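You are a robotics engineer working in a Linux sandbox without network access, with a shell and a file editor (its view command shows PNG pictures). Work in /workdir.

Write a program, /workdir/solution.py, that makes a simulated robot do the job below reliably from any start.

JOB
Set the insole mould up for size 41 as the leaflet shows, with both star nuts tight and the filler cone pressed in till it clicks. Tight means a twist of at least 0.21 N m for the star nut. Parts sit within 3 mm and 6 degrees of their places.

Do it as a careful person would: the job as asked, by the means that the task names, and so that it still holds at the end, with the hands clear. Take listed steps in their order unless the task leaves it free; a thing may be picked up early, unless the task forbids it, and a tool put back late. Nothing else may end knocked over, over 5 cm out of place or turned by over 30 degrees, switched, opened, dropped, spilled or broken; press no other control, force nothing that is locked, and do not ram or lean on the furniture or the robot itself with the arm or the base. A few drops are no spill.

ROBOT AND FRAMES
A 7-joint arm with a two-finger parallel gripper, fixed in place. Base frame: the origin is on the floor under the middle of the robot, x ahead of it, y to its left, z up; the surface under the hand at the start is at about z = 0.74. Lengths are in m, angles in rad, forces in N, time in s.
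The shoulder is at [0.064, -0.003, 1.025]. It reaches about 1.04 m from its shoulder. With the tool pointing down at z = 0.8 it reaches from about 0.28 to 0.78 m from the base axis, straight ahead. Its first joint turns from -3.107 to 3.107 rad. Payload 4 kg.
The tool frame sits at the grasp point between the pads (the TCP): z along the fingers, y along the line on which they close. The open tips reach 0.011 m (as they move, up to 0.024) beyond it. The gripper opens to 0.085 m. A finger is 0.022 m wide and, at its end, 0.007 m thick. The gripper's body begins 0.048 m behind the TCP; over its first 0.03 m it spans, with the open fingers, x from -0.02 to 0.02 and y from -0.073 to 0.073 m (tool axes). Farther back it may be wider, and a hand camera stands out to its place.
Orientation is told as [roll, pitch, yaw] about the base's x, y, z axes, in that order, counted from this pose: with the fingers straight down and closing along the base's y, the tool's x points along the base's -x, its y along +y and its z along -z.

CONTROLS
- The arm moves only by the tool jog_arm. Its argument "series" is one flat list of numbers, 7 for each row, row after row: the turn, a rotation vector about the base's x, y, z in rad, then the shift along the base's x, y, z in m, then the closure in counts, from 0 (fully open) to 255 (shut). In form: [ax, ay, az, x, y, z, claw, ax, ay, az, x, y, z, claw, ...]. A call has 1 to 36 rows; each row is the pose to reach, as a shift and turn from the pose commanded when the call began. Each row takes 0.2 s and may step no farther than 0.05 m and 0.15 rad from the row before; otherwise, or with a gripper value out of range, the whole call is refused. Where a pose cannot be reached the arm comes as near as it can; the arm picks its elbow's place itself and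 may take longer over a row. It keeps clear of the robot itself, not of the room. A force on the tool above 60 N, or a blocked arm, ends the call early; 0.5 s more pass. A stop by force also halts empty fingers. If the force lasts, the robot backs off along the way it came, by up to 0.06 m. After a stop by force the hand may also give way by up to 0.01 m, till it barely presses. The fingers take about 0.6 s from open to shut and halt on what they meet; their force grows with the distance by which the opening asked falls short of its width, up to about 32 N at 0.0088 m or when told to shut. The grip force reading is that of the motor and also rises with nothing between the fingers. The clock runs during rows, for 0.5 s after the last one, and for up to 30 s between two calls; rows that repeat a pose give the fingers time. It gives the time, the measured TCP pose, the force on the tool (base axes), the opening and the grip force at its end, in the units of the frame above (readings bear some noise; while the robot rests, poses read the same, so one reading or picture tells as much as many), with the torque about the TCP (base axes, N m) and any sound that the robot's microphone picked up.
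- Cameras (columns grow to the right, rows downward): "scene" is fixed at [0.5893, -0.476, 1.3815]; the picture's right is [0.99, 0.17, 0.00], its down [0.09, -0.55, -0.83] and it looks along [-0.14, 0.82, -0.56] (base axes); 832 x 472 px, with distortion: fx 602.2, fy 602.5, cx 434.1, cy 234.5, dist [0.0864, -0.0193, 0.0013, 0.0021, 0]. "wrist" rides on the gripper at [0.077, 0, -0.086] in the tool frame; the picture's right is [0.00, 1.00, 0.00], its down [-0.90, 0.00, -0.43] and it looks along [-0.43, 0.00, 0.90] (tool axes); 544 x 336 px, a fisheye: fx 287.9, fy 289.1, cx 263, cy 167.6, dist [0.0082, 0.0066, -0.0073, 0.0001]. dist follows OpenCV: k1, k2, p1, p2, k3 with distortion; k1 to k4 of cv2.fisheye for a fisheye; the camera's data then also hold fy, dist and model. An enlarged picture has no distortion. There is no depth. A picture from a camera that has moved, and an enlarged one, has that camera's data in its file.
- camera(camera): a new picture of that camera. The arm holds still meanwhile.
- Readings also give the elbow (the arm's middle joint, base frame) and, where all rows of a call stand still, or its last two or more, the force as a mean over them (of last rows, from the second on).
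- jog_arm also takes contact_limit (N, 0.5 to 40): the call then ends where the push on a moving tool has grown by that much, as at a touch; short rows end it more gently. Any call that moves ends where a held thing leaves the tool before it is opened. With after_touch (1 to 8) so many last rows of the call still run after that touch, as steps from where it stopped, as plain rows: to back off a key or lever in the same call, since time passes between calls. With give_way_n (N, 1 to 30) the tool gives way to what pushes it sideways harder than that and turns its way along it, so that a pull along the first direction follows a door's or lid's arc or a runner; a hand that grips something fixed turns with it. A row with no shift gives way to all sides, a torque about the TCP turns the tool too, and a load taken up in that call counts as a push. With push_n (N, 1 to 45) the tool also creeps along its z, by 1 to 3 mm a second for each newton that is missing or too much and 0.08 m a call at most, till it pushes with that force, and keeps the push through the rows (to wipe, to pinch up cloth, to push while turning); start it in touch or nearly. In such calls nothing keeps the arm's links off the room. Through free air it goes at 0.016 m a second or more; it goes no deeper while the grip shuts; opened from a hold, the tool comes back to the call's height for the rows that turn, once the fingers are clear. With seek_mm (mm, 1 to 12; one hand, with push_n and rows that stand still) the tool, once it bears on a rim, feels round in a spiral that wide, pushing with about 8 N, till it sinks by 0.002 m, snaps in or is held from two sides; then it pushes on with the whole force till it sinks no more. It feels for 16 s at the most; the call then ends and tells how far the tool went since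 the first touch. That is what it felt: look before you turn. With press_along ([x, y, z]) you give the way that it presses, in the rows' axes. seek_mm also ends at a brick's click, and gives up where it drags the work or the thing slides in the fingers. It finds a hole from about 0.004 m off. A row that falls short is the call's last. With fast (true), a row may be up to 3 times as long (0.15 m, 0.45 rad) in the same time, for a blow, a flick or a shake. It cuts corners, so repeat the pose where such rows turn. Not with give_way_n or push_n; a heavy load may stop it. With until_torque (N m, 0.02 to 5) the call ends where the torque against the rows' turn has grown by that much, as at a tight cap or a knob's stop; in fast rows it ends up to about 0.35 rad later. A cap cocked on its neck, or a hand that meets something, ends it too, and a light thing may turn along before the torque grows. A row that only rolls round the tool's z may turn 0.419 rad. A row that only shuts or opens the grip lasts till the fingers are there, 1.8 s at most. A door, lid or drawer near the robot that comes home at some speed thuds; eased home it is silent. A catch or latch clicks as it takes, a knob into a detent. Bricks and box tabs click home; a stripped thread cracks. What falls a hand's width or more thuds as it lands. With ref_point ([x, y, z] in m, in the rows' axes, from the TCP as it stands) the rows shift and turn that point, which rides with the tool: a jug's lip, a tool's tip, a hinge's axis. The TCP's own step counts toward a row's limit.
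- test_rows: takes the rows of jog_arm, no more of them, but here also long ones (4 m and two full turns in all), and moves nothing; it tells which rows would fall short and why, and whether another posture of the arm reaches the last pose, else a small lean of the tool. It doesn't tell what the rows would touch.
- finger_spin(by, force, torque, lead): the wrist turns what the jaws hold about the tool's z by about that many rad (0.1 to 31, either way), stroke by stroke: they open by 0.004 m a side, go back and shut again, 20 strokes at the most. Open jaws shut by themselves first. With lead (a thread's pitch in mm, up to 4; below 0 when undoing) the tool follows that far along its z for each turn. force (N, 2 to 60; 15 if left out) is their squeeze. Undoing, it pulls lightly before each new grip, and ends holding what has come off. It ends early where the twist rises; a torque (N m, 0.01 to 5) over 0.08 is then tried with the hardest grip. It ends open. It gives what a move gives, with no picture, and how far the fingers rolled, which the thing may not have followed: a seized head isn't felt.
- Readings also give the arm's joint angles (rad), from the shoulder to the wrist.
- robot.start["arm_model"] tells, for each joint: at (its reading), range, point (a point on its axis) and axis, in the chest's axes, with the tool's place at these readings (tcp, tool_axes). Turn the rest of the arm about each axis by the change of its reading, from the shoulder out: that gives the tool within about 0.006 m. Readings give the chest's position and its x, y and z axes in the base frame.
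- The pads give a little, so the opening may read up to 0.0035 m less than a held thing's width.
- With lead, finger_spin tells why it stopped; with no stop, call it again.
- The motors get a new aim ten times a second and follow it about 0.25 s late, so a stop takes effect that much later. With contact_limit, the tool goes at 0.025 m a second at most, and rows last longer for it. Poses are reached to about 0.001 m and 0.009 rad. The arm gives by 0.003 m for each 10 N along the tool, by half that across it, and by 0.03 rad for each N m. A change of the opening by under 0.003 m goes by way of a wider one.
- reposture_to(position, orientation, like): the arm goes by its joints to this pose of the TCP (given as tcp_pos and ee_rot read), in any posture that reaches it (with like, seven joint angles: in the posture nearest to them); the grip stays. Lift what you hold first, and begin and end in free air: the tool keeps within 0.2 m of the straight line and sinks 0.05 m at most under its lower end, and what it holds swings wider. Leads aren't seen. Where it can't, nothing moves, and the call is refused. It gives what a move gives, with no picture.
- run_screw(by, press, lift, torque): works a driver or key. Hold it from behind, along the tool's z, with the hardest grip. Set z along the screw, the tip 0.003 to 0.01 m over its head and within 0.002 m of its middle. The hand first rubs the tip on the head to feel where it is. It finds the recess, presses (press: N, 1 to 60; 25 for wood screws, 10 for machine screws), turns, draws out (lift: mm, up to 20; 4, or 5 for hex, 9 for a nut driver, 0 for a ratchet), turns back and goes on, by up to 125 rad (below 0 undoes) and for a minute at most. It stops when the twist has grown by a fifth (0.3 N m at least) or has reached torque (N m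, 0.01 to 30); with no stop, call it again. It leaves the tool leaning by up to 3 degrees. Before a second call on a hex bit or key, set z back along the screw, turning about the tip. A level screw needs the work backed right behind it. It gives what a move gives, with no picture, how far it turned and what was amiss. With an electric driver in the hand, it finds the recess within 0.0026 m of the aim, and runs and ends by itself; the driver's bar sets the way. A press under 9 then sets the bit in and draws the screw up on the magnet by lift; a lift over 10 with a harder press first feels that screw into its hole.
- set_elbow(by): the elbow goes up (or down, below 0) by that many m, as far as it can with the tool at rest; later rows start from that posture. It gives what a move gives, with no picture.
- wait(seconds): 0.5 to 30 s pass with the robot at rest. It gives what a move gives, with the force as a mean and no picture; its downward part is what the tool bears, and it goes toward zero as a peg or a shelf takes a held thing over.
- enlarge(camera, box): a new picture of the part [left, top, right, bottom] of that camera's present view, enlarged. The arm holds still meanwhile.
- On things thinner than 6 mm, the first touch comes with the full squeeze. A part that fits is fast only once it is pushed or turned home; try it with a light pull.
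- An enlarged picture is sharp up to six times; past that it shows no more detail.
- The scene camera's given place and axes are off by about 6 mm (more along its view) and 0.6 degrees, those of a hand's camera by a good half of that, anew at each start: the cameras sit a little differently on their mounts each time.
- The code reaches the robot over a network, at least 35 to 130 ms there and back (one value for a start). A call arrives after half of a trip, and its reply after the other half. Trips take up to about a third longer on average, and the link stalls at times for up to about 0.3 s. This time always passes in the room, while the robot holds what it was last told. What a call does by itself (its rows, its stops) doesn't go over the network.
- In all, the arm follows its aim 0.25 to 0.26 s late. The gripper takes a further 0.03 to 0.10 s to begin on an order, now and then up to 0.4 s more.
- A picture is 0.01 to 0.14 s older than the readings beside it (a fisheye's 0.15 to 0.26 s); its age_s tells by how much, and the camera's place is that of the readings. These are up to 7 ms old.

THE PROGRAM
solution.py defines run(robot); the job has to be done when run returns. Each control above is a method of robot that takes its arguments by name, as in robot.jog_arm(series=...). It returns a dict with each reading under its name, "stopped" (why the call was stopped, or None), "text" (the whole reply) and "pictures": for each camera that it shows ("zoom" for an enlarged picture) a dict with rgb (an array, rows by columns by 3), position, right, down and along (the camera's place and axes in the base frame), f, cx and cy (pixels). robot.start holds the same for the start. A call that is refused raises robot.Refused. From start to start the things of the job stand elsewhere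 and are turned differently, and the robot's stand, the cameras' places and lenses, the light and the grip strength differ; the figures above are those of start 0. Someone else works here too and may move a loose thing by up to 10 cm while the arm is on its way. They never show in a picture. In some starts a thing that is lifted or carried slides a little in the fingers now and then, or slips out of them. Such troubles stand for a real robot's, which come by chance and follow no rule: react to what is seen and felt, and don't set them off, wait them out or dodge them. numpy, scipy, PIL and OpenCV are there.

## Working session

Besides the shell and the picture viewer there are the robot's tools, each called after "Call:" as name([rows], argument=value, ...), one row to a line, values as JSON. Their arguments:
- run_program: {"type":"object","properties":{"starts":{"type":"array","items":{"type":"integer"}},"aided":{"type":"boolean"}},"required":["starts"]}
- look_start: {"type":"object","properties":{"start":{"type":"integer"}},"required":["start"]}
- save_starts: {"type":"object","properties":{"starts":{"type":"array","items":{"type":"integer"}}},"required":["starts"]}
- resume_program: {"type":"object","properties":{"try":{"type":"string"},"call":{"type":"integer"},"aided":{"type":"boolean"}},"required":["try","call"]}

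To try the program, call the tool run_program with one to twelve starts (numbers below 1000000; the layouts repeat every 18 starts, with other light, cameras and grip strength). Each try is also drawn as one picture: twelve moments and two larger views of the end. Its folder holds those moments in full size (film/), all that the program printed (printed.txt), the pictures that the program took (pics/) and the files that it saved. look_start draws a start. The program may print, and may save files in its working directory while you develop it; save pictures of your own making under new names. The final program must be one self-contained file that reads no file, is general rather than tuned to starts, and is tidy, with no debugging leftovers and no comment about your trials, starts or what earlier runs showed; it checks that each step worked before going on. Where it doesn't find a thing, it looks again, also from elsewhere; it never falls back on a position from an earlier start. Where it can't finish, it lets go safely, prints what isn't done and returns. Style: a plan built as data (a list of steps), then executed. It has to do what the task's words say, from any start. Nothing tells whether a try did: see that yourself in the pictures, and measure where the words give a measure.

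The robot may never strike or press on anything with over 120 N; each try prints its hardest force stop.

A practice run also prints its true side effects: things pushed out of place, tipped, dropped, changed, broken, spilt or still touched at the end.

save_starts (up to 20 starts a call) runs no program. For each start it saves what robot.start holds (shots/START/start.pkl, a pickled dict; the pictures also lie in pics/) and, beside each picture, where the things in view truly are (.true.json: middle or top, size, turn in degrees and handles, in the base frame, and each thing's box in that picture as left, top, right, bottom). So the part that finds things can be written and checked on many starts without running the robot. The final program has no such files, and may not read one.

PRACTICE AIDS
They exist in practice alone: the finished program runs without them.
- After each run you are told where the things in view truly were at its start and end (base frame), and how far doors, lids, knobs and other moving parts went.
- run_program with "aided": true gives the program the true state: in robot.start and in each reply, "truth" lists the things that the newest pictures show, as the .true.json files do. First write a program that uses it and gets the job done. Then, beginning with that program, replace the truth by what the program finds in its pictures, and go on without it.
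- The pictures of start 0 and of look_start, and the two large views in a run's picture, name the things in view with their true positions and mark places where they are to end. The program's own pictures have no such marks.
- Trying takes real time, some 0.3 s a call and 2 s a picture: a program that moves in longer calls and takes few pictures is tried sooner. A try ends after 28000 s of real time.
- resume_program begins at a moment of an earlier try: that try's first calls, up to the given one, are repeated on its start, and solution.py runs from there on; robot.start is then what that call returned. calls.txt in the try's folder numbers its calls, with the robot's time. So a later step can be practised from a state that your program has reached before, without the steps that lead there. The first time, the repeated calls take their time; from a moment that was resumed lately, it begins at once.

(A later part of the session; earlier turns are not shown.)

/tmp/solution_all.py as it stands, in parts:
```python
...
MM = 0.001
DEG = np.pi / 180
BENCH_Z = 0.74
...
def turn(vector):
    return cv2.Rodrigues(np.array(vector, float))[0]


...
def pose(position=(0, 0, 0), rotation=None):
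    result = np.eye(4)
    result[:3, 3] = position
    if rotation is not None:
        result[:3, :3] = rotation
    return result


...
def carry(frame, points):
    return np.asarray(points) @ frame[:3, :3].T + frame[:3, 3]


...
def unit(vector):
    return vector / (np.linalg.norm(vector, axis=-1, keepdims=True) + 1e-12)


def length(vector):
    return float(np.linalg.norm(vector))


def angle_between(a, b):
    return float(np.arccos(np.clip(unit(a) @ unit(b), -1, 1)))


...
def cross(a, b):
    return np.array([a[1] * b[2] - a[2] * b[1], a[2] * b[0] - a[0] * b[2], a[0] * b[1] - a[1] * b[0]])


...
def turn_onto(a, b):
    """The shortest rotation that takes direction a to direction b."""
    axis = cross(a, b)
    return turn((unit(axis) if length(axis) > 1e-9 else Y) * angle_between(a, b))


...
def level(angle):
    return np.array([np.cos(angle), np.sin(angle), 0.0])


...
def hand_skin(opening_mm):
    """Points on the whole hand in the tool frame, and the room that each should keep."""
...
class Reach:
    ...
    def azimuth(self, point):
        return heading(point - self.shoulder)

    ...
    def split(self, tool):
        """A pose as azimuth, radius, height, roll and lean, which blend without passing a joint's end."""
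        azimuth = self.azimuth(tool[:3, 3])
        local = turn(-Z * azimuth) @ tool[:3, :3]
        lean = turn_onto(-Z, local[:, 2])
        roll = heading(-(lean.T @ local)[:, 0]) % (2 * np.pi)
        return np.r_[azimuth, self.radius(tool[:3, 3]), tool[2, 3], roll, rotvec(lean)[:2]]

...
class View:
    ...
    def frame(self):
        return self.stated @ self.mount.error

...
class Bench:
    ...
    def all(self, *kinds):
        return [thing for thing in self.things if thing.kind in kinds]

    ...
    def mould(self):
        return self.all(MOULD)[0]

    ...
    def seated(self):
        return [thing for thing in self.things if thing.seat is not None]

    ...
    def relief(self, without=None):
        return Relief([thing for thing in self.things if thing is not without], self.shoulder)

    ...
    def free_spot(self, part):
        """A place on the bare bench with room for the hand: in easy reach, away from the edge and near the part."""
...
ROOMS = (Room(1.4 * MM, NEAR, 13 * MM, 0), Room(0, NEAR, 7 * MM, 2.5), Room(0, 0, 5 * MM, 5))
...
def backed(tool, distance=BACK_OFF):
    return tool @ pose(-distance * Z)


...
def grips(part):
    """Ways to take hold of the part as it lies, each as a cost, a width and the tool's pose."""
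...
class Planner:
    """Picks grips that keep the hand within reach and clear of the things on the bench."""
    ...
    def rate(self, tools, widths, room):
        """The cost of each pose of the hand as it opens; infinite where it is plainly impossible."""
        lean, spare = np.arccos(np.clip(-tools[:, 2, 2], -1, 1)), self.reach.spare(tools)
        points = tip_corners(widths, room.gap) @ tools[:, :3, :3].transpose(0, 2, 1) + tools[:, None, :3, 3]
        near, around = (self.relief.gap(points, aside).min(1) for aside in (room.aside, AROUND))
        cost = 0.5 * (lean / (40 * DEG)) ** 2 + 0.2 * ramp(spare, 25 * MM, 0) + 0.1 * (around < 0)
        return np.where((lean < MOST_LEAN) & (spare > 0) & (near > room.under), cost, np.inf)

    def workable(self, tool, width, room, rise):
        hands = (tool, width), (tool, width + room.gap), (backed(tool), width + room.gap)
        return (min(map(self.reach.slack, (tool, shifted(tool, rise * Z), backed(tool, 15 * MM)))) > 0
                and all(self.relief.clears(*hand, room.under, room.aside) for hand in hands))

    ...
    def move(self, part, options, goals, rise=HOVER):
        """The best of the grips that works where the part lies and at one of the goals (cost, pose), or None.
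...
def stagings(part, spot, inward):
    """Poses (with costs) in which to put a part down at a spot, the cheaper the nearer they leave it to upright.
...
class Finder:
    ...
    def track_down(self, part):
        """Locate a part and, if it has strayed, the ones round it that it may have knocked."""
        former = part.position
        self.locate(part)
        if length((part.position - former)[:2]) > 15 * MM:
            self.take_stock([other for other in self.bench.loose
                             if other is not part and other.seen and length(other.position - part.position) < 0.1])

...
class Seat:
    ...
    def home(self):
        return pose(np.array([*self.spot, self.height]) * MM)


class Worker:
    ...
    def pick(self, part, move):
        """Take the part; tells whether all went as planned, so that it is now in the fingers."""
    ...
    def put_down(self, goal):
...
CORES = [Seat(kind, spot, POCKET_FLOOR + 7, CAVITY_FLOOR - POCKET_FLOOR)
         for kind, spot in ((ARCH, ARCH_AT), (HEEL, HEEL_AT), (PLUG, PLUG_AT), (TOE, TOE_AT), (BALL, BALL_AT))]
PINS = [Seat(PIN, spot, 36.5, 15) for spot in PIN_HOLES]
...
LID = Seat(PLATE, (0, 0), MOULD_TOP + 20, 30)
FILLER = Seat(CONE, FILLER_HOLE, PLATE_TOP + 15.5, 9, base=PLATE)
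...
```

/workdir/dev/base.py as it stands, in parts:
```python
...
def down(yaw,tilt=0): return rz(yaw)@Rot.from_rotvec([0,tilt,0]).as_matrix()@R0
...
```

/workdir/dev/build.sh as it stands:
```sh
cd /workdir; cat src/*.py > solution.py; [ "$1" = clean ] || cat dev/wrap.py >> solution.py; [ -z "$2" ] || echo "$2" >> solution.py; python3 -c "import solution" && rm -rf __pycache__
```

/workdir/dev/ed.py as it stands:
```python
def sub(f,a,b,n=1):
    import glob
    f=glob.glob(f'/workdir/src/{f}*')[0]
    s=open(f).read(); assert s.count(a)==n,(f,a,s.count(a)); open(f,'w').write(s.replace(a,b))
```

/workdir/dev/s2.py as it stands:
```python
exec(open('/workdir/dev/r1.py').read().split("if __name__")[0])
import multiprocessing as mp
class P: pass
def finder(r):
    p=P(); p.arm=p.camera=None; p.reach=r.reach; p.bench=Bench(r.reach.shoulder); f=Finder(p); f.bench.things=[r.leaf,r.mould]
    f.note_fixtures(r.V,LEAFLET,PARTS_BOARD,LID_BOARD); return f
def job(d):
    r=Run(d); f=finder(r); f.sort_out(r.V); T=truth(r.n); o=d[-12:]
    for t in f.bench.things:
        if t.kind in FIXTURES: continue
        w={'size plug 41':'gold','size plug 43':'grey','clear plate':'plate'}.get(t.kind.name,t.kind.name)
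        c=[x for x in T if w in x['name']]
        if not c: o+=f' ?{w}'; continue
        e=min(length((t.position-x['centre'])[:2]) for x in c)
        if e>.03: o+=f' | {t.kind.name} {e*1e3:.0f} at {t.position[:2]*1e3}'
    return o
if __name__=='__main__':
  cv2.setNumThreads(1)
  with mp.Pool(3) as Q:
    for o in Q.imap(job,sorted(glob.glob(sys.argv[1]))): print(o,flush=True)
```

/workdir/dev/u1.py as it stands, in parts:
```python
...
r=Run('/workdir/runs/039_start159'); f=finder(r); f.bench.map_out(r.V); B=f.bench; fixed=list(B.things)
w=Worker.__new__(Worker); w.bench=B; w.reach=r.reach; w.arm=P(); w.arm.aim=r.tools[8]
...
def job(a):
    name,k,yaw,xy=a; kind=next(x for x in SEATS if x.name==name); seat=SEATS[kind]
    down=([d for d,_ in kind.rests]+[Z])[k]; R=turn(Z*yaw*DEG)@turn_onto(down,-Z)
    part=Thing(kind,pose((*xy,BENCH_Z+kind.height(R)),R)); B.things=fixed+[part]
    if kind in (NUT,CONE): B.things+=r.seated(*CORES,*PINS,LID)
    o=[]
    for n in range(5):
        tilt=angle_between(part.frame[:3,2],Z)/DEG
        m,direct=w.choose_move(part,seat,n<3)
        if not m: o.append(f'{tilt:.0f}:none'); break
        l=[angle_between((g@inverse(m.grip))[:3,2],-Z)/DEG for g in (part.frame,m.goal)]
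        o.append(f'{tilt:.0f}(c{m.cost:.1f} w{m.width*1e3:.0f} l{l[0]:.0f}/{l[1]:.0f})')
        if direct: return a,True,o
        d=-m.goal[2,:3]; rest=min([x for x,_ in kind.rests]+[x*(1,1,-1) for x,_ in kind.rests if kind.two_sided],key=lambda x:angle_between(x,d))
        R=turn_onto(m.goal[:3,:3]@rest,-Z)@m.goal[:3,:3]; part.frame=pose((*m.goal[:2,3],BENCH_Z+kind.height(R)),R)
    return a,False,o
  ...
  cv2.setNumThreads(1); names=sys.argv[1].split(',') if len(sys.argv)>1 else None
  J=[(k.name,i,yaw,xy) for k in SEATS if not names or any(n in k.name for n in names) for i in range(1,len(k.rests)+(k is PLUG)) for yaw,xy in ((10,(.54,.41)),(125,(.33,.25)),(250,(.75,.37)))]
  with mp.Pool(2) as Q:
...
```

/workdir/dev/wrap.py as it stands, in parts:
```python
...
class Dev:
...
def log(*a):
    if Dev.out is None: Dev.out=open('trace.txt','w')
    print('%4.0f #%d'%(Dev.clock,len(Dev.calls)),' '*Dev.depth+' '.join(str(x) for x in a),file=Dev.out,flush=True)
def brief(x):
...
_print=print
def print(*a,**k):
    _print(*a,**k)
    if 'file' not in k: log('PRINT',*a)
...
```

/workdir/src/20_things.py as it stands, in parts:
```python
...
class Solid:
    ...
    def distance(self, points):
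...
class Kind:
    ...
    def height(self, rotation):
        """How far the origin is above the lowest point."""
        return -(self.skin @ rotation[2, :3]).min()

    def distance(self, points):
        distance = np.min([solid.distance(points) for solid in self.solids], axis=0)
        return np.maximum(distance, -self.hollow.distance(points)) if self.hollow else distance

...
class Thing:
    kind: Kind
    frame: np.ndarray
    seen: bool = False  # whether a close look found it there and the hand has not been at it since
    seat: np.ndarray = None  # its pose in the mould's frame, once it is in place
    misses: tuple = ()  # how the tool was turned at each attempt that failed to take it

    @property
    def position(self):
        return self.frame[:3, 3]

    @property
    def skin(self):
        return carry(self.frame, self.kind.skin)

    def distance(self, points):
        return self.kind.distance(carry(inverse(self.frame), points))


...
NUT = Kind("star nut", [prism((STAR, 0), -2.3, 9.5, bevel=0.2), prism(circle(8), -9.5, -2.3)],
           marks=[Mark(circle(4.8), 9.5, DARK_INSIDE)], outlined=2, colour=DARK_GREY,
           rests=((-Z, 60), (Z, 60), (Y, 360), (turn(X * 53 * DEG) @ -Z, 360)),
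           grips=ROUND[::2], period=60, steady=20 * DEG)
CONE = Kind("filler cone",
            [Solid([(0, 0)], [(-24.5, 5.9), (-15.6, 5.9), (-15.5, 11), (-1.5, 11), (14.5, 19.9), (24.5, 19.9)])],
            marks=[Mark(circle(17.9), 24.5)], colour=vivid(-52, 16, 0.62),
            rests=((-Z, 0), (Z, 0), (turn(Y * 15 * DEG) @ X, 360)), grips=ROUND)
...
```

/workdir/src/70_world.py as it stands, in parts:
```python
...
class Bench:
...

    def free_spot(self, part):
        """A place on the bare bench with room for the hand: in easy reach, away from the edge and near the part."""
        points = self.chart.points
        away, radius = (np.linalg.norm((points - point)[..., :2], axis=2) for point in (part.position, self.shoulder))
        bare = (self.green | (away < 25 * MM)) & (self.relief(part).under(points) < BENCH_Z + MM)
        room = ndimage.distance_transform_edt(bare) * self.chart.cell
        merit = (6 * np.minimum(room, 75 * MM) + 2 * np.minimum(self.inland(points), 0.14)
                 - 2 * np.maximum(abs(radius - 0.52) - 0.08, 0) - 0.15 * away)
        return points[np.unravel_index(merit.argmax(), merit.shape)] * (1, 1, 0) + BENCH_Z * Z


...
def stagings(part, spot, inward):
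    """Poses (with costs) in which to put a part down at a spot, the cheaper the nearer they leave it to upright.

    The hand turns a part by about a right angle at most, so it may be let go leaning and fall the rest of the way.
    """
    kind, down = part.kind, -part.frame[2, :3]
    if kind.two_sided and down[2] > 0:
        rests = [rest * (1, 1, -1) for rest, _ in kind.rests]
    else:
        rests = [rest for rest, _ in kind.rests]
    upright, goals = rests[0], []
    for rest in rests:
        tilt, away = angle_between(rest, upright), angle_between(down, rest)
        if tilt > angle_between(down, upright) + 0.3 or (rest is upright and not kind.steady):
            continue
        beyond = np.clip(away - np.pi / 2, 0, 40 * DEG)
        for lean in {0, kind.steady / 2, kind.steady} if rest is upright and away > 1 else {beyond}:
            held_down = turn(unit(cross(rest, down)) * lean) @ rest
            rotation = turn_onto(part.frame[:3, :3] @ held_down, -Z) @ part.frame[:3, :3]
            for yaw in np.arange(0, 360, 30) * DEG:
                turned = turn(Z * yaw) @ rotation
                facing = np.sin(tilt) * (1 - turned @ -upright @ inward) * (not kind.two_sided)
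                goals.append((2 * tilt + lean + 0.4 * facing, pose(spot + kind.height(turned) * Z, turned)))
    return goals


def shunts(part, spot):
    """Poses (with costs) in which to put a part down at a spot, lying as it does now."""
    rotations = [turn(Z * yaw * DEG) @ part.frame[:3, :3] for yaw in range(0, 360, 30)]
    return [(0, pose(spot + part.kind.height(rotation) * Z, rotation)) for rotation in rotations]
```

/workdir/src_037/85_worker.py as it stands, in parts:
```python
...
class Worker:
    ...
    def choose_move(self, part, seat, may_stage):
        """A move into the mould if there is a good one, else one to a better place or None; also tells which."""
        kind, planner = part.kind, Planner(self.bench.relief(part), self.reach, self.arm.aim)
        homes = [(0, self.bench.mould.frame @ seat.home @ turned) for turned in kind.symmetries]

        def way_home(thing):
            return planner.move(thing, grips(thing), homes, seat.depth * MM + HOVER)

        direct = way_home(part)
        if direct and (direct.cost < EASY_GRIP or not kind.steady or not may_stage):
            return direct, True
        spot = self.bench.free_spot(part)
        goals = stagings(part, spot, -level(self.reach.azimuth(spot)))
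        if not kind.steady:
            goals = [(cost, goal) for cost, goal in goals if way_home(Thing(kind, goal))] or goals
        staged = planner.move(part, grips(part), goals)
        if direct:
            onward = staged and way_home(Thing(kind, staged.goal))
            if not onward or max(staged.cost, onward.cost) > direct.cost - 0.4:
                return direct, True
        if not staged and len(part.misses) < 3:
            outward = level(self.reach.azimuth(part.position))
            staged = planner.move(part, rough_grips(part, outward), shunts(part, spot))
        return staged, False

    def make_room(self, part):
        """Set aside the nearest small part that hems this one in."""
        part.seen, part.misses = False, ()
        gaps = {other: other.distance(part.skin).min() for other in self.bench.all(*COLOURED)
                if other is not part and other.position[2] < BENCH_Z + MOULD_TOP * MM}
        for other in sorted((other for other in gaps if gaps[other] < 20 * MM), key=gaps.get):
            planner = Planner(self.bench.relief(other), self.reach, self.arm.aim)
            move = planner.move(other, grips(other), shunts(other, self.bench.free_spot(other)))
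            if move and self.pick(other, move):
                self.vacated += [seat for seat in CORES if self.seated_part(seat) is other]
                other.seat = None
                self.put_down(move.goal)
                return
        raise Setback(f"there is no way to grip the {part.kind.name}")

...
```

```bash
cd /workdir; cat > dev/u2.py <<'EOF'
exec(open('/workdir/dev/u1.py').read().split("def job(a)")[0])
kind=CONE; R=turn_onto(Z,-Z); part=Thing(kind,pose((.54,.41,BENCH_Z+kind.height(R)),R)); B.things=fixed+[part]+r.seated(*CORES,*PINS,LID)
spot=B.free_spot(part); print(spot)
pl=Planner(B.relief(part),w.reach,w.arm.aim); opts=list(grips(part))
import collections
for room in ROOMS:
    costs,widths,picks=map(np.array,zip(*opts)); c=pl.rate(picks,widths,room); st=collections.Counter()
    for i in np.flatnonzero(np.isfinite(c)):
        lean=round(angle_between(picks[i][:3,2],-Z)/DEG)
        if lean<24: continue
        hand=carry(backed(picks[i],-2*MM),hand_skin(round(widths[i]/MM)+4)[0])
        st[lean,pl.workable(picks[i],widths[i],room,15*MM),part.distance(hand).min()>0]+=1
    print(room,sorted((k[0],int(k[1]),int(k[2]),v) for k,v in st.items()))
goals=stagings(part,spot,-level(w.reach.azimuth(spot))); homes=[(0,B.mould.frame@FILLER.home@t) for t in kind.symmetries]
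good=[(c,g) for c,g in goals if pl.move(Thing(kind,g),grips(Thing(kind,g)),homes,18*MM)]; print(len(goals),len(good))
m=pl.move(part,opts,goals); print(m and (m.cost,angle_between(m.goal[:3,2],Z)/DEG))
EOF
time python dev/u2.py
```

```text
[0.54 0.41 0.74]
Room(under=0.0014, aside=2, gap=0.013000000000000001, cost=0) [(25, 0, 1, 53), (25, 1, 1, 271), (30, 0, 1, 82), (30, 1, 1, 190), (37, 0, 1, 96), (37, 1, 1, 96), (45, 0, 1, 120), (45, 1, 1, 20), (52, 0, 1, 96), (52, 1, 1, 16)]
Room(under=0, aside=2, gap=0.007, cost=2.5) [(25, 0, 1, 107), (25, 1, 1, 469), (30, 0, 1, 138), (30, 1, 1, 326), (37, 0, 1, 178), (37, 1, 1, 178), (45, 0, 1, 240), (45, 1, 1, 40), (52, 0, 1, 228), (52, 1, 1, 38)]
Room(under=0, aside=0, gap=0.005, cost=5) [(25, 0, 1, 107), (25, 1, 1, 469), (30, 0, 1, 138), (30, 1, 1, 326), (37, 0, 1, 178), (37, 1, 1, 178), (45, 0, 1, 240), (45, 1, 1, 40), (52, 0, 1, 228), (52, 1, 1, 38)]
24 10
(np.float64(6.970564809882119), 179.99987596164436)
real	0m23.208s
user	0m23.076s
sys	0m0.284s
```

```bash
cd /workdir; python - <<'EOF'
exec(open('/workdir/dev/ed.py').read())
sub('70','''    def free_spot(self, part):
        """A place on the bare bench with room for the hand: in easy reach, away from the edge and near the part."""
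''','''    def free_spots(self, part):
        """Places (with costs) on the bare bench with room for the hand: in easy reach, inland and near the part."""
''')
sub('70','''        return points[np.unravel_index(merit.argmax(), merit.shape)] * (1, 1, 0) + BENCH_Z * Z
''','''        spots = []
        while len(spots) < 3 and np.isfinite(merit).any():
            best = points[np.unravel_index(merit.argmax(), merit.shape)]
            spots.append((0.6 * len(spots), best * (1, 1, 0) + BENCH_Z * Z))
            merit[(np.linalg.norm(points - best, axis=2) < 0.15) | (room < 50 * MM) | (radius > 0.75)] = -np.inf
        return spots
''')
sub('70','''def shunts(part, spot):
    """Poses (with costs) in which to put a part down at a spot, lying as it does now."""
    rotations = [turn(Z * yaw * DEG) @ part.frame[:3, :3] for yaw in range(0, 360, 30)]
    return [(0, pose(spot + part.kind.height(rotation) * Z, rotation)) for rotation in rotations]
''','''def shunts(part, spots):
    """Poses (with costs) in which to put a part down lying as it does now, for choice at another spot."""
    rotations = [turn(Z * yaw * DEG) @ part.frame[:3, :3] for yaw in range(0, 360, 30)]
    spots = [(cost + (length((spot - part.position)[:2]) < 30 * MM), spot) for cost, spot in spots]
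    return [(cost, pose(spot + part.kind.height(turned) * Z, turned)) for cost, spot in spots for turned in rotations]
''')
sub('85','''        spot = self.bench.free_spot(part)
        goals = stagings(part, spot, -level(self.reach.azimuth(spot)))
''','''        spots = self.bench.free_spots(part)
        goals = [(extra + cost, goal) for extra, spot in spots
                 for cost, goal in stagings(part, spot, -level(self.reach.azimuth(spot)))]
''')
sub('85',"shunts(part, spot))","shunts(part, spots))")
sub('85',"shunts(other, self.bench.free_spot(other))","shunts(other, self.bench.free_spots(other))")
EOF
grep -n "free_spot" src/*.py; sed -n 68,100p src/70_world.py; sed -i "s/o.append(f'{tilt:.0f}(c{m.cost:.1f} w{m.width\*1e3:.0f} l{l\[0\]:.0f}\/{l\[1\]:.0f})')/o.append(f'{tilt:.0f}(c{m.cost:.1f} w{m.width*1e3:.0f} l{l[0]:.0f}\/{l[1]:.0f} @{m.goal[0,3]:.2f},{m.goal[1,3]:.2f} {time.process_time()-t0:.0f}s)')/; s/        m,direct=w.choose_move/        t0=time.process_time(); m,direct=w.choose_move/" dev/u1.py; time timeout 570 python dev/u1.py nut,cone,plug,heel
```

```text
src/70_world.py:130:    def free_spots(self, part):
src/85_worker.py:77:        spots = self.bench.free_spots(part)
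src/85_worker.py:99:            move = planner.move(other, grips(other), shunts(other, self.bench.free_spots(other)))
        *slope, height = linprog(Z, -spots, -heights, bounds=(None, None)).x
        rotation = turn_onto(Z, np.r_[np.negative(slope), 1]) @ frame[:3, :3]
        return pose((*frame[:2, 3], height), rotation) @ pose(PLATE.height(frame) * Z)

    def levels(self, centre, half):
        """The heights of the surfaces round a place on which a part could lie."""
        (left, top), (right, bottom) = self.cells(centre[:2] - half), self.cells(centre[:2] + half)
        heights, areas = np.unique(np.round(self.heights[top:bottom, left:right], 3), return_counts=True)
        return [float(height) for height in heights[(areas > 80) & (heights < BENCH_Z + 45 * MM)]] or [BENCH_Z]


class Bench:
    """All that is known to be on the bench."""

    def __init__(self, shoulder):
        self.shoulder, self.things = shoulder, []
        self.chart = self.green = self.edge = None

    def map_out(self, views):
        """Note where the green top shows, and the outline of the part of it that is within reach."""
        self.chart = Chart(views, BENCH_MIDDLE + BENCH_Z * Z, 0.56, 4 * MM)
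        self.green = ndimage.binary_opening(self.chart.share(BENCH_GREEN) > 0.3, iterations=2)
        points = self.chart.points[self.green][:, :2]
        points = points[np.linalg.norm(points - self.shoulder[:2], axis=1) < 0.84]
        self.edge = points[ConvexHull(points).vertices]

    def inland(self, points):
        """How far inside that outline the points lie."""
        return depth_inside(points.reshape(-1, 3)[:, :2], self.edge).reshape(points.shape[:-1])

    def bears(self, kind, place):
        """Whether a part could lie there. One with a telling colour gets the benefit of the doubt."""
        return self.inland(place) > (-15 if kind in DRAB else -50) * MM
ok   heel core 1 10 (0.54, 0.41) 90(c1.8 w28 l15/35 @0.54,0.41 2s) > 0(c1.0 w28 l0/0 @0.34,0.38 1s)
ok   heel core 1 125 (0.33, 0.25) 90(c1.6 w28 l25/25 @0.68,0.06 2s) > 0(c1.0 w28 l0/0 @0.34,0.38 1s)
ok   heel core 1 250 (0.75, 0.37) 90(c1.6 w28 l25/25 @0.68,0.06 2s) > 0(c1.0 w28 l0/0 @0.34,0.38 1s)
ok   size plug 41 1 10 (0.54, 0.41) 90(c1.6 w26 l25/35 @0.54,0.41 1s) > 0(c0.5 w18 l0/0 @0.40,0.47 0s)
ok   size plug 41 1 125 (0.33, 0.25) 90(c3.5 w14 l5/5 @0.68,0.06 1s) > 90(c1.6 w26 l20/40 @0.68,0.06 1s) > 0(c0.6 w26 l0/0 @0.40,0.47 0s)
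ok   size plug 41 1 250 (0.75, 0.37) 90(c3.8 w14 l20/20 @0.68,0.06 1s) > 90(c1.6 w26 l20/40 @0.68,0.06 1s) > 0(c0.6 w26 l0/0 @0.40,0.47 0s)
ok   size plug 41 2 10 (0.54, 0.41) 90(c1.6 w18 l15/45 @0.54,0.41 1s) > 0(c0.6 w18 l0/0 @0.40,0.47 0s)
ok   size plug 41 2 125 (0.33, 0.25) 90(c1.5 w18 l30/30 @0.68,0.06 1s) > 0(c0.6 w18 l0/0 @0.40,0.47 0s)
ok   size plug 41 2 250 (0.75, 0.37) 90(c1.5 w18 l30/30 @0.68,0.06 1s) > 0(c0.6 w18 l0/0 @0.40,0.47 0s)
ok   size plug 41 3 10 (0.54, 0.41) 180(c5.6 w26 l37/53 @0.54,0.41 1s) > 90(c1.5 w26 l30/30 @0.54,0.41 1s) > 0(c0.5 w18 l0/0 @0.40,0.47 0s)
ok   size plug 41 3 125 (0.33, 0.25) 180(c5.4 w18 l37/53 @0.68,0.06 1s) > 90(c1.5 w18 l30/30 @0.68,0.06 1s) > 0(c0.6 w18 l0/0 @0.40,0.47 0s)
ok   size plug 41 3 250 (0.75, 0.37) 180(c5.3 w18 l45/45 @0.68,0.06 1s) > 90(c1.5 w18 l30/30 @0.68,0.06 1s) > 0(c0.6 w18 l0/0 @0.40,0.47 0s)
ok   star nut 1 10 (0.54, 0.41) 180(c5.2 w33 l52/38 @0.54,0.41 2s) > 90(c1.9 w33 l37/53 @0.34,0.49 1s)
ok   star nut 1 125 (0.33, 0.25) 180(c6.5 w33 l30/60 @0.68,0.06 2s) > 90(c1.8 w33 l45/45 @0.34,0.49 1s)
ok   star nut 1 250 (0.75, 0.37) 180(c5.2 w33 l52/38 @0.68,0.06 1s) > 90(c1.8 w33 l45/45 @0.34,0.49 1s)
ok   star nut 2 10 (0.54, 0.41) 90(c1.8 w33 l20/50 @0.54,0.41 1s) > 0(c0.4 w29 l0/0 @0.34,0.49 0s)
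ok   star nut 2 125 (0.33, 0.25) 90(c2.8 w29 l38/48 @0.68,0.06 1s) > 0(c0.4 w29 l0/0 @0.34,0.49 0s)
ok   star nut 2 250 (0.75, 0.37) 90(c3.8 w29 l31/38 @0.68,0.06 1s) > 53(c1.0 w33 l25/28 @0.34,0.49 0s)
ok   star nut 3 10 (0.54, 0.41) 53(c1.0 w33 l20/33 @0.34,0.49 0s)
ok   star nut 3 125 (0.33, 0.25) 53(c1.2 w29 l25/39 @0.34,0.49 0s)
ok   star nut 3 250 (0.75, 0.37) 53(c1.5 w29 l24/54 @0.34,0.49 1s)
FAIL filler cone 1 10 (0.54, 0.41) 180(c1.2 w40 l0/0 @0.68,0.06 48s) > 180(c1.2 w40 l0/0 @0.54,0.40 50s) > 180(c1.2 w40 l0/0 @0.68,0.06 48s) > 180(c1.2 w40 l0/0 @0.54,0.40 48s) > 180(c1.2 w40 l0/0 @0.68,0.06 45s)
ok   filler cone 1 125 (0.33, 0.25) 180(c8.5 w40 l37/54 @0.68,0.06 48s) > 75(c1.5 w40 l37/38 @0.43,0.53 0s)
ok   filler cone 1 250 (0.75, 0.37) 180(c5.6 w40 l37/53 @0.68,0.06 47s) > 75(c1.5 w40 l37/38 @0.43,0.53 0s)
ok   filler cone 2 10 (0.54, 0.41) 75(c1.8 w40 l21/59 @0.43,0.53 0s)
ok   filler cone 2 125 (0.33, 0.25) 75(c1.5 w40 l30/45 @0.43,0.53 0s)
ok   filler cone 2 250 (0.75, 0.37) 75(c1.5 w40 l37/38 @0.43,0.53 0s)
real	4m22.696s
user	6m16.012s
sys	0m2.858s
```

```bash
cd /workdir; python - <<'EOF'
exec(open('/workdir/dev/ed.py').read())
sub('70','''    if kind.two_sided and down[2] > 0:
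        rests = [rest * (1, 1, -1) for rest, _ in kind.rests]
    else:
        rests = [rest for rest, _ in kind.rests]
''','''    rests = [rest * (1, 1, -1 if kind.two_sided and down[2] > 0 else 1) for rest, _ in kind.rests]
    if part.upside_down:
        step = max(kind.rests[0][1], 60)
        rests += [turn(Z * yaw * DEG) @ rest for rest in rests if abs(rest[2]) < 0.9 for yaw in range(step, 360, step)]
''')
sub('20','''    @property
    def skin(self):
        return carry(self.frame, self.kind.skin)
''','''    @property
    def upside_down(self):
        return self.frame[2, 2] < -0.9 and not self.kind.two_sided

    @property
    def skin(self):
        return carry(self.frame, self.kind.skin)
''')
sub('85',"        if not kind.steady:\n            goals","        if not kind.steady and not part.upside_down:\n            goals")
EOF
sed -i 's/for i in range(1,len(k.rests)+(k is PLUG))/for i in ([int(sys.argv[2])] if len(sys.argv)>2 else range(1,len(k.rests)+(k is PLUG)))/' dev/u1.py; time (timeout 400 python dev/u1.py nut,cone 1; timeout 100 python dev/u1.py plug 3)
```

```text
ok   star nut 1 10 (0.54, 0.41) 180(c5.2 w33 l52/38 @0.54,0.41 3s) > 90(c1.9 w33 l37/53 @0.34,0.49 1s)
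ok   star nut 1 125 (0.33, 0.25) 180(c5.2 w33 l52/38 @0.68,0.06 3s) > 90(c1.8 w33 l45/45 @0.34,0.49 1s)
ok   star nut 1 250 (0.75, 0.37) 180(c5.2 w33 l52/38 @0.68,0.06 2s) > 90(c1.8 w33 l45/45 @0.34,0.49 1s)
ok   filler cone 1 10 (0.54, 0.41) 180(c5.6 w40 l37/53 @0.54,0.41 3s) > 75(c1.5 w40 l37/38 @0.43,0.53 0s)
ok   filler cone 1 125 (0.33, 0.25) 180(c5.6 w40 l37/53 @0.68,0.06 3s) > 180(c5.6 w40 l37/53 @0.68,0.06 3s) > 75(c1.5 w40 l37/38 @0.43,0.53 0s)
ok   filler cone 1 250 (0.75, 0.37) 180(c5.6 w40 l37/53 @0.68,0.06 2s) > 75(c1.5 w40 l37/38 @0.43,0.53 0s)
ok   size plug 41 3 10 (0.54, 0.41) 180(c5.4 w18 l37/53 @0.54,0.41 1s) > 90(c1.5 w26 l30/30 @0.54,0.41 1s) > 0(c0.5 w18 l0/0 @0.40,0.47 0s)
ok   size plug 41 3 125 (0.33, 0.25) 180(c5.3 w18 l45/45 @0.68,0.06 1s) > 90(c1.5 w26 l30/30 @0.68,0.06 1s) > 0(c0.6 w26 l0/0 @0.40,0.47 0s)
ok   size plug 41 3 250 (0.75, 0.37) 180(c5.3 w18 l45/45 @0.68,0.06 1s) > 90(c1.5 w18 l30/30 @0.68,0.06 1s) > 0(c0.6 w18 l0/0 @0.40,0.47 0s)
real	0m26.739s
user	0m37.203s
sys	0m1.812s
```

```bash
cd /workdir; cat > dev/upset.py <<'EOF'
def upset(w,kind,index):
    part=w.bench.all(kind)[index]
    for n in range(7):
        if not part.seen: w.finder.track_down(part)
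        if part.upside_down: _print('UPSET',kind.name,index,'at call',len(Dev.calls)); return
        down=-part.frame[2,:3]; goals=[]
        if down[2]<-0.9: helds=[(0,turn(Z*a*DEG)@(Y if kind is NUT else X)) for a in range(0,360,60)]
        else: helds=[(l*DEG*2,turn(unit(cross(Z,down))*l*DEG)@Z) for l in (0,15,25)]
        for extra,spot in w.bench.free_spots(part):
            for c,h in helds:
                R=turn_onto(part.frame[:3,:3]@h,-Z)@part.frame[:3,:3]
                for yaw in range(0,360,30):
                    T=turn(Z*yaw*DEG)@R; goals.append((extra+c,pose(spot+kind.height(T)*Z,T)))
        pl=Planner(w.bench.relief(part),w.reach,w.arm.aim); m=pl.move(part,grips(part),goals) or pl.move(part,grips(part),shunts(part,w.bench.free_spots(part)))
        log('upset',brief(part),brief(m))
        if m and w.pick(part,m): w.put_down(m.goal)
    _print('could not upset',kind.name)
PLAN=PLAN[:1]+PLAN[9:10]+[('u',upset,NUT,0)]+[('u',upset,NUT,1)]+PLAN[10:14]+[('u',upset,CONE,0)]+PLAN[14:]
EOF
sh dev/build.sh "" "$(cat dev/upset.py)"
```

```text
(no output)
```

Call:
run_program(starts=[15,3,8,10], aided=true)

```text
start 15: the program ran to its end; ended at 1234 s after 438 calls; force stops 0; side effects: none; picture: runs/041_start15/film.png
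truly, at the start (base frame, m): insole mould middle [0.387, 0.459, 0.767], turned 59.0 degrees; heel core middle [0.436, 0.178, 0.754], turned -46.0 degrees; arch core middle [0.527, 0.076, 0.751], turned 12.0 degrees; gold size plug middle [0.571, 0.119, 0.765], turned -45.0 degrees; ball core middle [0.547, 0.243, 0.765], turned -45.0 degrees; toe core middle [0.706, 0.151, 0.747], turned 66.0 degrees; guide pin middle [0.639, 0.342, 0.767], turned 135.0 degrees; guide pin middle [0.709, 0.271, 0.767], turned 135.0 degrees; clear mould plate middle [0.176, 0.683, 0.783], turned 48.0 degrees; star nut middle [0.341, 0.699, 0.758], turned -53.0 degrees; star nut middle [0.17, 0.498, 0.758], turned -61.0 degrees; filler cone middle [0.483, 0.321, 0.764], turned -152.0 degrees; mould lid board middle [0.207, 0.655, 0.751], turned -42.0 degrees
truly, at the end (base frame, m): insole mould middle [0.387, 0.459, 0.767], turned 58.0 degrees; heel core middle [0.436, 0.178, 0.754], turned -46.0 degrees; arch core middle [0.527, 0.076, 0.751], turned 12.0 degrees; gold size plug middle [0.571, 0.119, 0.765], turned -45.0 degrees; ball core middle [0.547, 0.243, 0.765], turned -45.0 degrees; toe core middle [0.706, 0.151, 0.747], turned 66.0 degrees; guide pin middle [0.639, 0.342, 0.767], turned 135.0 degrees; guide pin middle [0.709, 0.271, 0.767], turned 135.0 degrees; clear mould plate middle [0.386, 0.46, 0.789], turned 59.0 degrees; star nut middle [0.436, 0.429, 0.788], turned 41.0 degrees; star nut middle [0.338, 0.489, 0.788], turned -76.0 degrees; filler cone middle [0.433, 0.529, 0.795], turned -166.0 degrees; mould leaflet middle [0.62, 0.663, 0.873], turned -49.0 degrees; mould lid board middle [0.207, 0.655, 0.751], turned -42.0 degrees; mould parts board middle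 [0.603, 0.235, 0.749], turned -45.0 degrees; grey size plug middle [0.529, 0.161, 0.765], turned -45.0 degrees
UPSET star nut 0 at call 124
UPSET star nut 1 at call 169
UPSET filler cone 0 at call 367
done: the mould is set up for size 41
t=1234 calls=438

start 3: the program ran to its end; ended at 1149 s after 394 calls; force stops 0; side effects: none; picture: runs/041_start3/film.png
truly, at the start (base frame, m): insole mould middle [0.443, 0.536, 0.767], turned 137.0 degrees; heel core middle [0.76, 0.332, 0.765], turned -68.0 degrees; arch core middle [0.34, 0.34, 0.747], turned 153.0 degrees; gold size plug middle [0.566, 0.194, 0.765], turned -47.0 degrees; ball core middle [0.545, 0.318, 0.765], turned -47.0 degrees; toe core middle [0.293, 0.526, 0.747], turned 130.0 degrees; guide pin middle [0.641, 0.414, 0.767], turned 133.0 degrees; guide pin middle [0.709, 0.341, 0.767], turned 133.0 degrees; clear mould plate middle [0.171, 0.769, 0.783], turned 43.0 degrees; star nut middle [0.225, 0.606, 0.758], turned -109.0 degrees; star nut middle [0.269, 0.661, 0.758], turned 176.0 degrees; filler cone middle [0.75, 0.234, 0.764], turned -117.0 degrees; grey size plug middle [0.525, 0.238, 0.765], turned -47.0 degrees; mould parts board middle [0.602, 0.309, 0.749], turned -47.0 degrees
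truly, at the end (base frame, m): insole mould middle [0.443, 0.536, 0.767], turned 137.0 degrees; heel core middle [0.76, 0.332, 0.765], turned -68.0 degrees; arch core middle [0.34, 0.34, 0.747], turned 153.0 degrees; gold size plug middle [0.566, 0.194, 0.765], turned -47.0 degrees; ball core middle [0.545, 0.318, 0.765], turned -47.0 degrees; toe core middle [0.293, 0.526, 0.747], turned 130.0 degrees; guide pin middle [0.641, 0.414, 0.767], turned 133.0 degrees; guide pin middle [0.709, 0.341, 0.767], turned 133.0 degrees; clear mould plate middle [0.445, 0.536, 0.789], turned 137.0 degrees; star nut middle [0.404, 0.494, 0.788], turned -122.0 degrees; star nut middle [0.482, 0.577, 0.788], turned -4.0 degrees; filler cone middle [0.387, 0.595, 0.795], turned -60.0 degrees; mould lid board middle [0.2, 0.738, 0.751], turned -47.0 degrees; mould leaflet middle [0.587, 0.774, 0.873], turned -51.0 degrees; mould parts board middle [0.602, 0.309, 0.749], turned -47.0 degrees; grey size plug middle [0.525, 0.238, 0.765], turned -47.0 degrees
UPSET star nut 0 at call 122
UPSET star nut 1 at call 171
UPSET filler cone 0 at call 347
done: the mould is set up for size 41
t=1149 calls=394

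start 8: the program ran to its end; ended at 1213 s after 431 calls; force stops 0; side effects: none; picture: runs/041_start8/film.png
truly, at the start (base frame, m): insole mould middle [0.517, 0.353, 0.767], turned -24.0 degrees; heel core middle [0.775, 0.002, 0.747], turned 137.0 degrees; arch core middle [0.5, 0.01, 0.747], turned 143.0 degrees; gold size plug middle [0.642, -0.023, 0.765], turned -45.0 degrees; ball core middle [0.617, 0.101, 0.765], turned -45.0 degrees; toe core middle [0.617, -0.086, 0.747], turned -49.0 degrees; guide pin middle [0.709, 0.2, 0.767], turned 135.0 degrees; guide pin middle [0.78, 0.129, 0.767], turned 135.0 degrees; clear mould plate middle [0.199, 0.575, 0.783], turned 45.0 degrees; star nut middle [0.412, 0.213, 0.749], turned 116.0 degrees; star nut middle [0.319, 0.541, 0.758], turned -127.0 degrees; filler cone middle [0.432, 0.128, 0.764], turned 151.0 degrees; mould lid board middle [0.228, 0.546, 0.751], turned -45.0 degrees; mould leaflet middle [0.703, 0.516, 0.873], turned -42.0 degrees
truly, at the end (base frame, m): insole mould middle [0.517, 0.353, 0.767], turned -24.0 degrees; heel core middle [0.775, 0.002, 0.747], turned 137.0 degrees; arch core middle [0.5, 0.01, 0.747], turned 143.0 degrees; gold size plug middle [0.642, -0.023, 0.765], turned -45.0 degrees; ball core middle [0.617, 0.101, 0.765], turned -45.0 degrees; toe core middle [0.617, -0.086, 0.747], turned -49.0 degrees; guide pin middle [0.709, 0.2, 0.767], turned 135.0 degrees; guide pin middle [0.78, 0.129, 0.767], turned 135.0 degrees; clear mould plate middle [0.517, 0.354, 0.789], turned -24.0 degrees; star nut middle [0.494, 0.301, 0.788], turned -101.0 degrees; star nut middle [0.54, 0.405, 0.788], turned -163.0 degrees; filler cone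 middle [0.591, 0.316, 0.795], turned -87.0 degrees; mould leaflet middle [0.703, 0.516, 0.873], turned -42.0 degrees; mould parts board middle [0.674, 0.094, 0.749], turned -45.0 degrees; grey size plug middle [0.6, 0.02, 0.765], turned -45.0 degrees
UPSET star nut 0 at call 135
UPSET star nut 1 at call 182
UPSET filler cone 0 at call 368
done: the mould is set up for size 41
t=1212 calls=431

start 10: the program ran to its end; ended at 1304 s after 472 calls; force stops 0; side effects: none; picture: runs/041_start10/film.png
truly, at the start (base frame, m): insole mould middle [0.457, 0.441, 0.767], turned -44.0 degrees; heel core middle [0.775, 0.143, 0.747], turned -136.0 degrees; arch core middle [0.655, 0.429, 0.747], turned -72.0 degrees; gold size plug middle [0.594, 0.071, 0.765], turned -43.0 degrees; ball core middle [0.566, 0.194, 0.765], turned -43.0 degrees; toe core middle [0.709, 0.156, 0.765], turned 176.0 degrees; guide pin middle [0.654, 0.296, 0.767], turned 137.0 degrees; guide pin middle [0.727, 0.227, 0.767], turned 137.0 degrees; clear mould plate middle [0.145, 0.726, 0.769], turned 119.0 degrees; star nut middle [0.305, 0.4, 0.749], turned 43.0 degrees; star nut middle [0.242, 0.512, 0.758], turned -51.0 degrees; filler cone middle [0.361, 0.276, 0.764], turned 177.0 degrees; mould lid board middle [0.215, 0.629, 0.751], turned -41.0 degrees
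truly, at the end (base frame, m): insole mould middle [0.457, 0.441, 0.767], turned -44.0 degrees; heel core middle [0.775, 0.143, 0.747], turned -136.0 degrees; arch core middle [0.655, 0.429, 0.747], turned -72.0 degrees; gold size plug middle [0.594, 0.071, 0.765], turned -43.0 degrees; ball core middle [0.566, 0.194, 0.765], turned -43.0 degrees; toe core middle [0.709, 0.156, 0.765], turned 176.0 degrees; guide pin middle [0.654, 0.296, 0.767], turned 137.0 degrees; guide pin middle [0.727, 0.227, 0.767], turned 137.0 degrees; clear mould plate middle [0.455, 0.441, 0.789], turned -44.0 degrees; star nut middle [0.496, 0.482, 0.788], turned -64.0 degrees; star nut middle [0.417, 0.4, 0.788], turned -69.0 degrees; filler cone middle [0.512, 0.381, 0.795], turned 154.0 degrees; mould parts board middle [0.622, 0.188, 0.749], turned -43.0 degrees; mould leaflet middle [0.676, 0.619, 0.873], turned -40.0 degrees; grey size plug middle [0.55, 0.112, 0.765], turned -43.0 degrees
UPSET star nut 0 at call 153
UPSET star nut 1 at call 203
UPSET filler cone 0 at call 422
done: the mould is set up for size 41
t=1304 calls=472
```

```bash
cd /workdir; sh dev/build.sh clean; cp -r src src_041; for d in runs/041_start*; do echo == $d; grep -E "place |upset|-> choose_move|-> pick|recognise (star|filler).* 3 q|PRINT|feel_for|-> sits|stopped in.*(60|block)" $d/trace.txt | awk '/place star|place filler/{p=1} /upset/{p=0} p' | sed -E 's/ +/ /g; s/goal\(.*t([0-9.]+)\)\)/t\1/; s/\([0-9. -]+ y[-0-9.]+ t([0-9.]+)\) err.*/t\1/; s/^ ?[0-9]+ #[0-9]+//; s/recognise (star nut|filler cone) 3/rec/; s/-> choose_move \[Move\(//; s/-> //' | tr '\n' ';' | sed 's/; place/\nplace/g' | cut -c1-420; echo; done
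```

```text
== runs/041_start10
 place star nut; c5.35 w33 lean>38 t90.0 False]; pick True; rec q0.70 t90.0; c2.12 w33 lean>60 t20.0 False]; pick True; rec q0.89 t0.0; c0.41 w29 lean>0 t0.0 True]; pick True; fit mould_is_in_place mould s0.99 d [-0.3 -0.6 0. ] [ 0. 0. -0.] err[ -0.5 -0.5 -27. ] y-44 t0; mould_is_in_place True; sits True; sits True
place star nut; c5.34 w33 lean>38 t90.0 False]; pick True; rec q0.68 t90.0; c1.73 w33 lean>40 t20.0 False]; pick True; rec q0.93 t0.0; c0.42 w29 lean>0 t0.0 True]; pick True; fit mould_is_in_place mould s0.74 d [-0.5 -0.1 -0. ] [ 0. -0. -0.1] err[ -0.8 0.1 -27. ] y-44 t0; mould_is_in_place True; sits True; sits True
place filler cone; c5.35 w40 lean>38 t90.0 False]; pick True; rec q0.81 t75.0; c1.53 w40 lean>37 t0.0 True]; pick True; fit mould_is_in_place mould s0.80 d [ 0.3 0.3 -0. ] [-0. -0. -0.] err[ 0. 0.4 -27. ] y-44 t0; mould_is_in_place True; sits True; PRINT done: the mould is set up for size 41;

== runs/041_start15
 place star nut; c6.07 w33 lean>52 t90.6 False]; pick True; rec q0.77 t90.0; c1.87 w33 lean>53 t0.0 True]; pick True; fit mould_is_in_place mould s0.77 d [ 0.4 0.1 -0. ] [-0. -0. 0.5] err[ 0.4 -0. -27. ] y59 t0; mould_is_in_place True; sits False; rec q0.80 t0.3; sits True
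place star nut; c5.18 w33 lean>38 t90.0 False]; pick True; rec q0.61 t90.0; c1.84 w33 lean>45 t0.0 True]; pick True; fit mould_is_in_place mould s0.90 d [ 0.5 -0.2 0. ] [-0. -0. -0.] err[ 0.5 -0.3 -27. ] y58 t0; mould_is_in_place True; sits True; sits True
place filler cone; c5.73 w40 lean>53 t90.0 False]; pick True; rec q0.81 t75.0; c1.46 w40 lean>38 t0.0 True]; pick True; fit mould_is_in_place mould s0.97 d [ 0.6 -0.5 -0. ] [-0. -0. -0.] err[ 0.6 -0.6 -27. ] y59 t0; mould_is_in_place True; fit mould_is_in_place mould s0.95 d [ 1. -0.7 -0. ] [-0. -0. 0.] err[ 1. -0.8 -27. ] y59 t0; mould_is_in_place True; sits False; rec q0.89 t0.4; PRINT done: the mould is set up for

== runs/041_start3
 place star nut; c5.06 w33 lean>38 t90.0 False]; pick True; rec q0.75 t90.0; c1.84 w33 lean>45 t0.0 True]; pick True; fit mould_is_in_place mould s0.93 d [ 0.5 -0.2 0. ] [-0. -0. 0.1] err[ 0.7 -0.2 -27. ] y137 t0; mould_is_in_place True; sits True; sits True
place star nut; c5.13 w33 lean>38 t90.0 False]; pick True; rec q0.72 t90.0; c1.84 w33 lean>45 t0.0 True]; pick True; fit mould_is_in_place mould s0.87 d [ 0.7 -0.2 0. ] [-0. -0. -0.1] err[ 0.9 -0.2 -27. ] y137 t0; mould_is_in_place True; sits True; sits True
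place filler cone; c5.58 w40 lean>38 t90.0 False]; pick True; rec q0.76 t72.7; c1.38 w40 lean>36 t0.0 True]; pick True; fit mould_is_in_place mould s0.73 d [ 0.4 -0.6 0. ] [ 0. 0. -0.1] err[ 0.5 -0.6 -27. ] y137 t0; mould_is_in_place True; sits True; PRINT done: the mould is set up for size 41;

== runs/041_start8
 place star nut; c4.94 w33 lean>38 t90.0 False]; pick True; rec q0.76 t90.0; c2.93 w29 lean>60 t0.0 True]; pick True; fit mould_is_in_place mould s0.93 d [-0.7 0.4 0. ] [ 0. 0. -0.] err[ -0.7 0.4 -27. ] y-24 t0; mould_is_in_place True; sits True; sits True
place star nut; c4.94 w33 lean>38 t90.0 False]; pick True; rec q0.73 t90.0; c2.07 w33 lean>55 t20.0 False]; pick True; rec q0.88 t0.0; c0.41 w29 lean>0 t0.0 True]; pick True; fit mould_is_in_place mould s0.86 d [ 0.5 -0.6 0. ] [0. 0. 0.1] err[ 0.4 -0.6 -27. ] y-24 t0; mould_is_in_place True; sits True; sits True
place filler cone; c5.32 w40 lean>38 t90.0 False]; pick True; rec q0.81 t75.0; c1.57 w40 lean>44 t0.0 True]; pick True; fit mould_is_in_place mould s0.83 d [-0.8 0.1 -0. ] [-0. -0. 0.] err[ -0.8 0.1 -27. ] y-24 t0; mould_is_in_place True; fit mould_is_in_place mould s0.84 d [-0.9 0.3 -0. ] [0. 0. 0.1] err[ -1. 0.3 -27. ] y-24 t0; mould_is_in_place True; feel_for_way_in; sits True; PRINT done: the mould is set up for 
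```

```bash
cd /workdir; sh dev/build.sh "" "Dev.drops={'star nut':3,'filler cone':2,'guide pin':1,'size plug 41':1,'arch core':.5,'heel core':.5,'toe core':.5,'ball core':.5}; Dev.draw=False"; tail -1 solution.py
```

```text
Dev.drops={'star nut':3,'filler cone':2,'guide pin':1,'size plug 41':1,'arch core':.5,'heel core':.5,'toe core':.5,'ball core':.5}; Dev.draw=False
```

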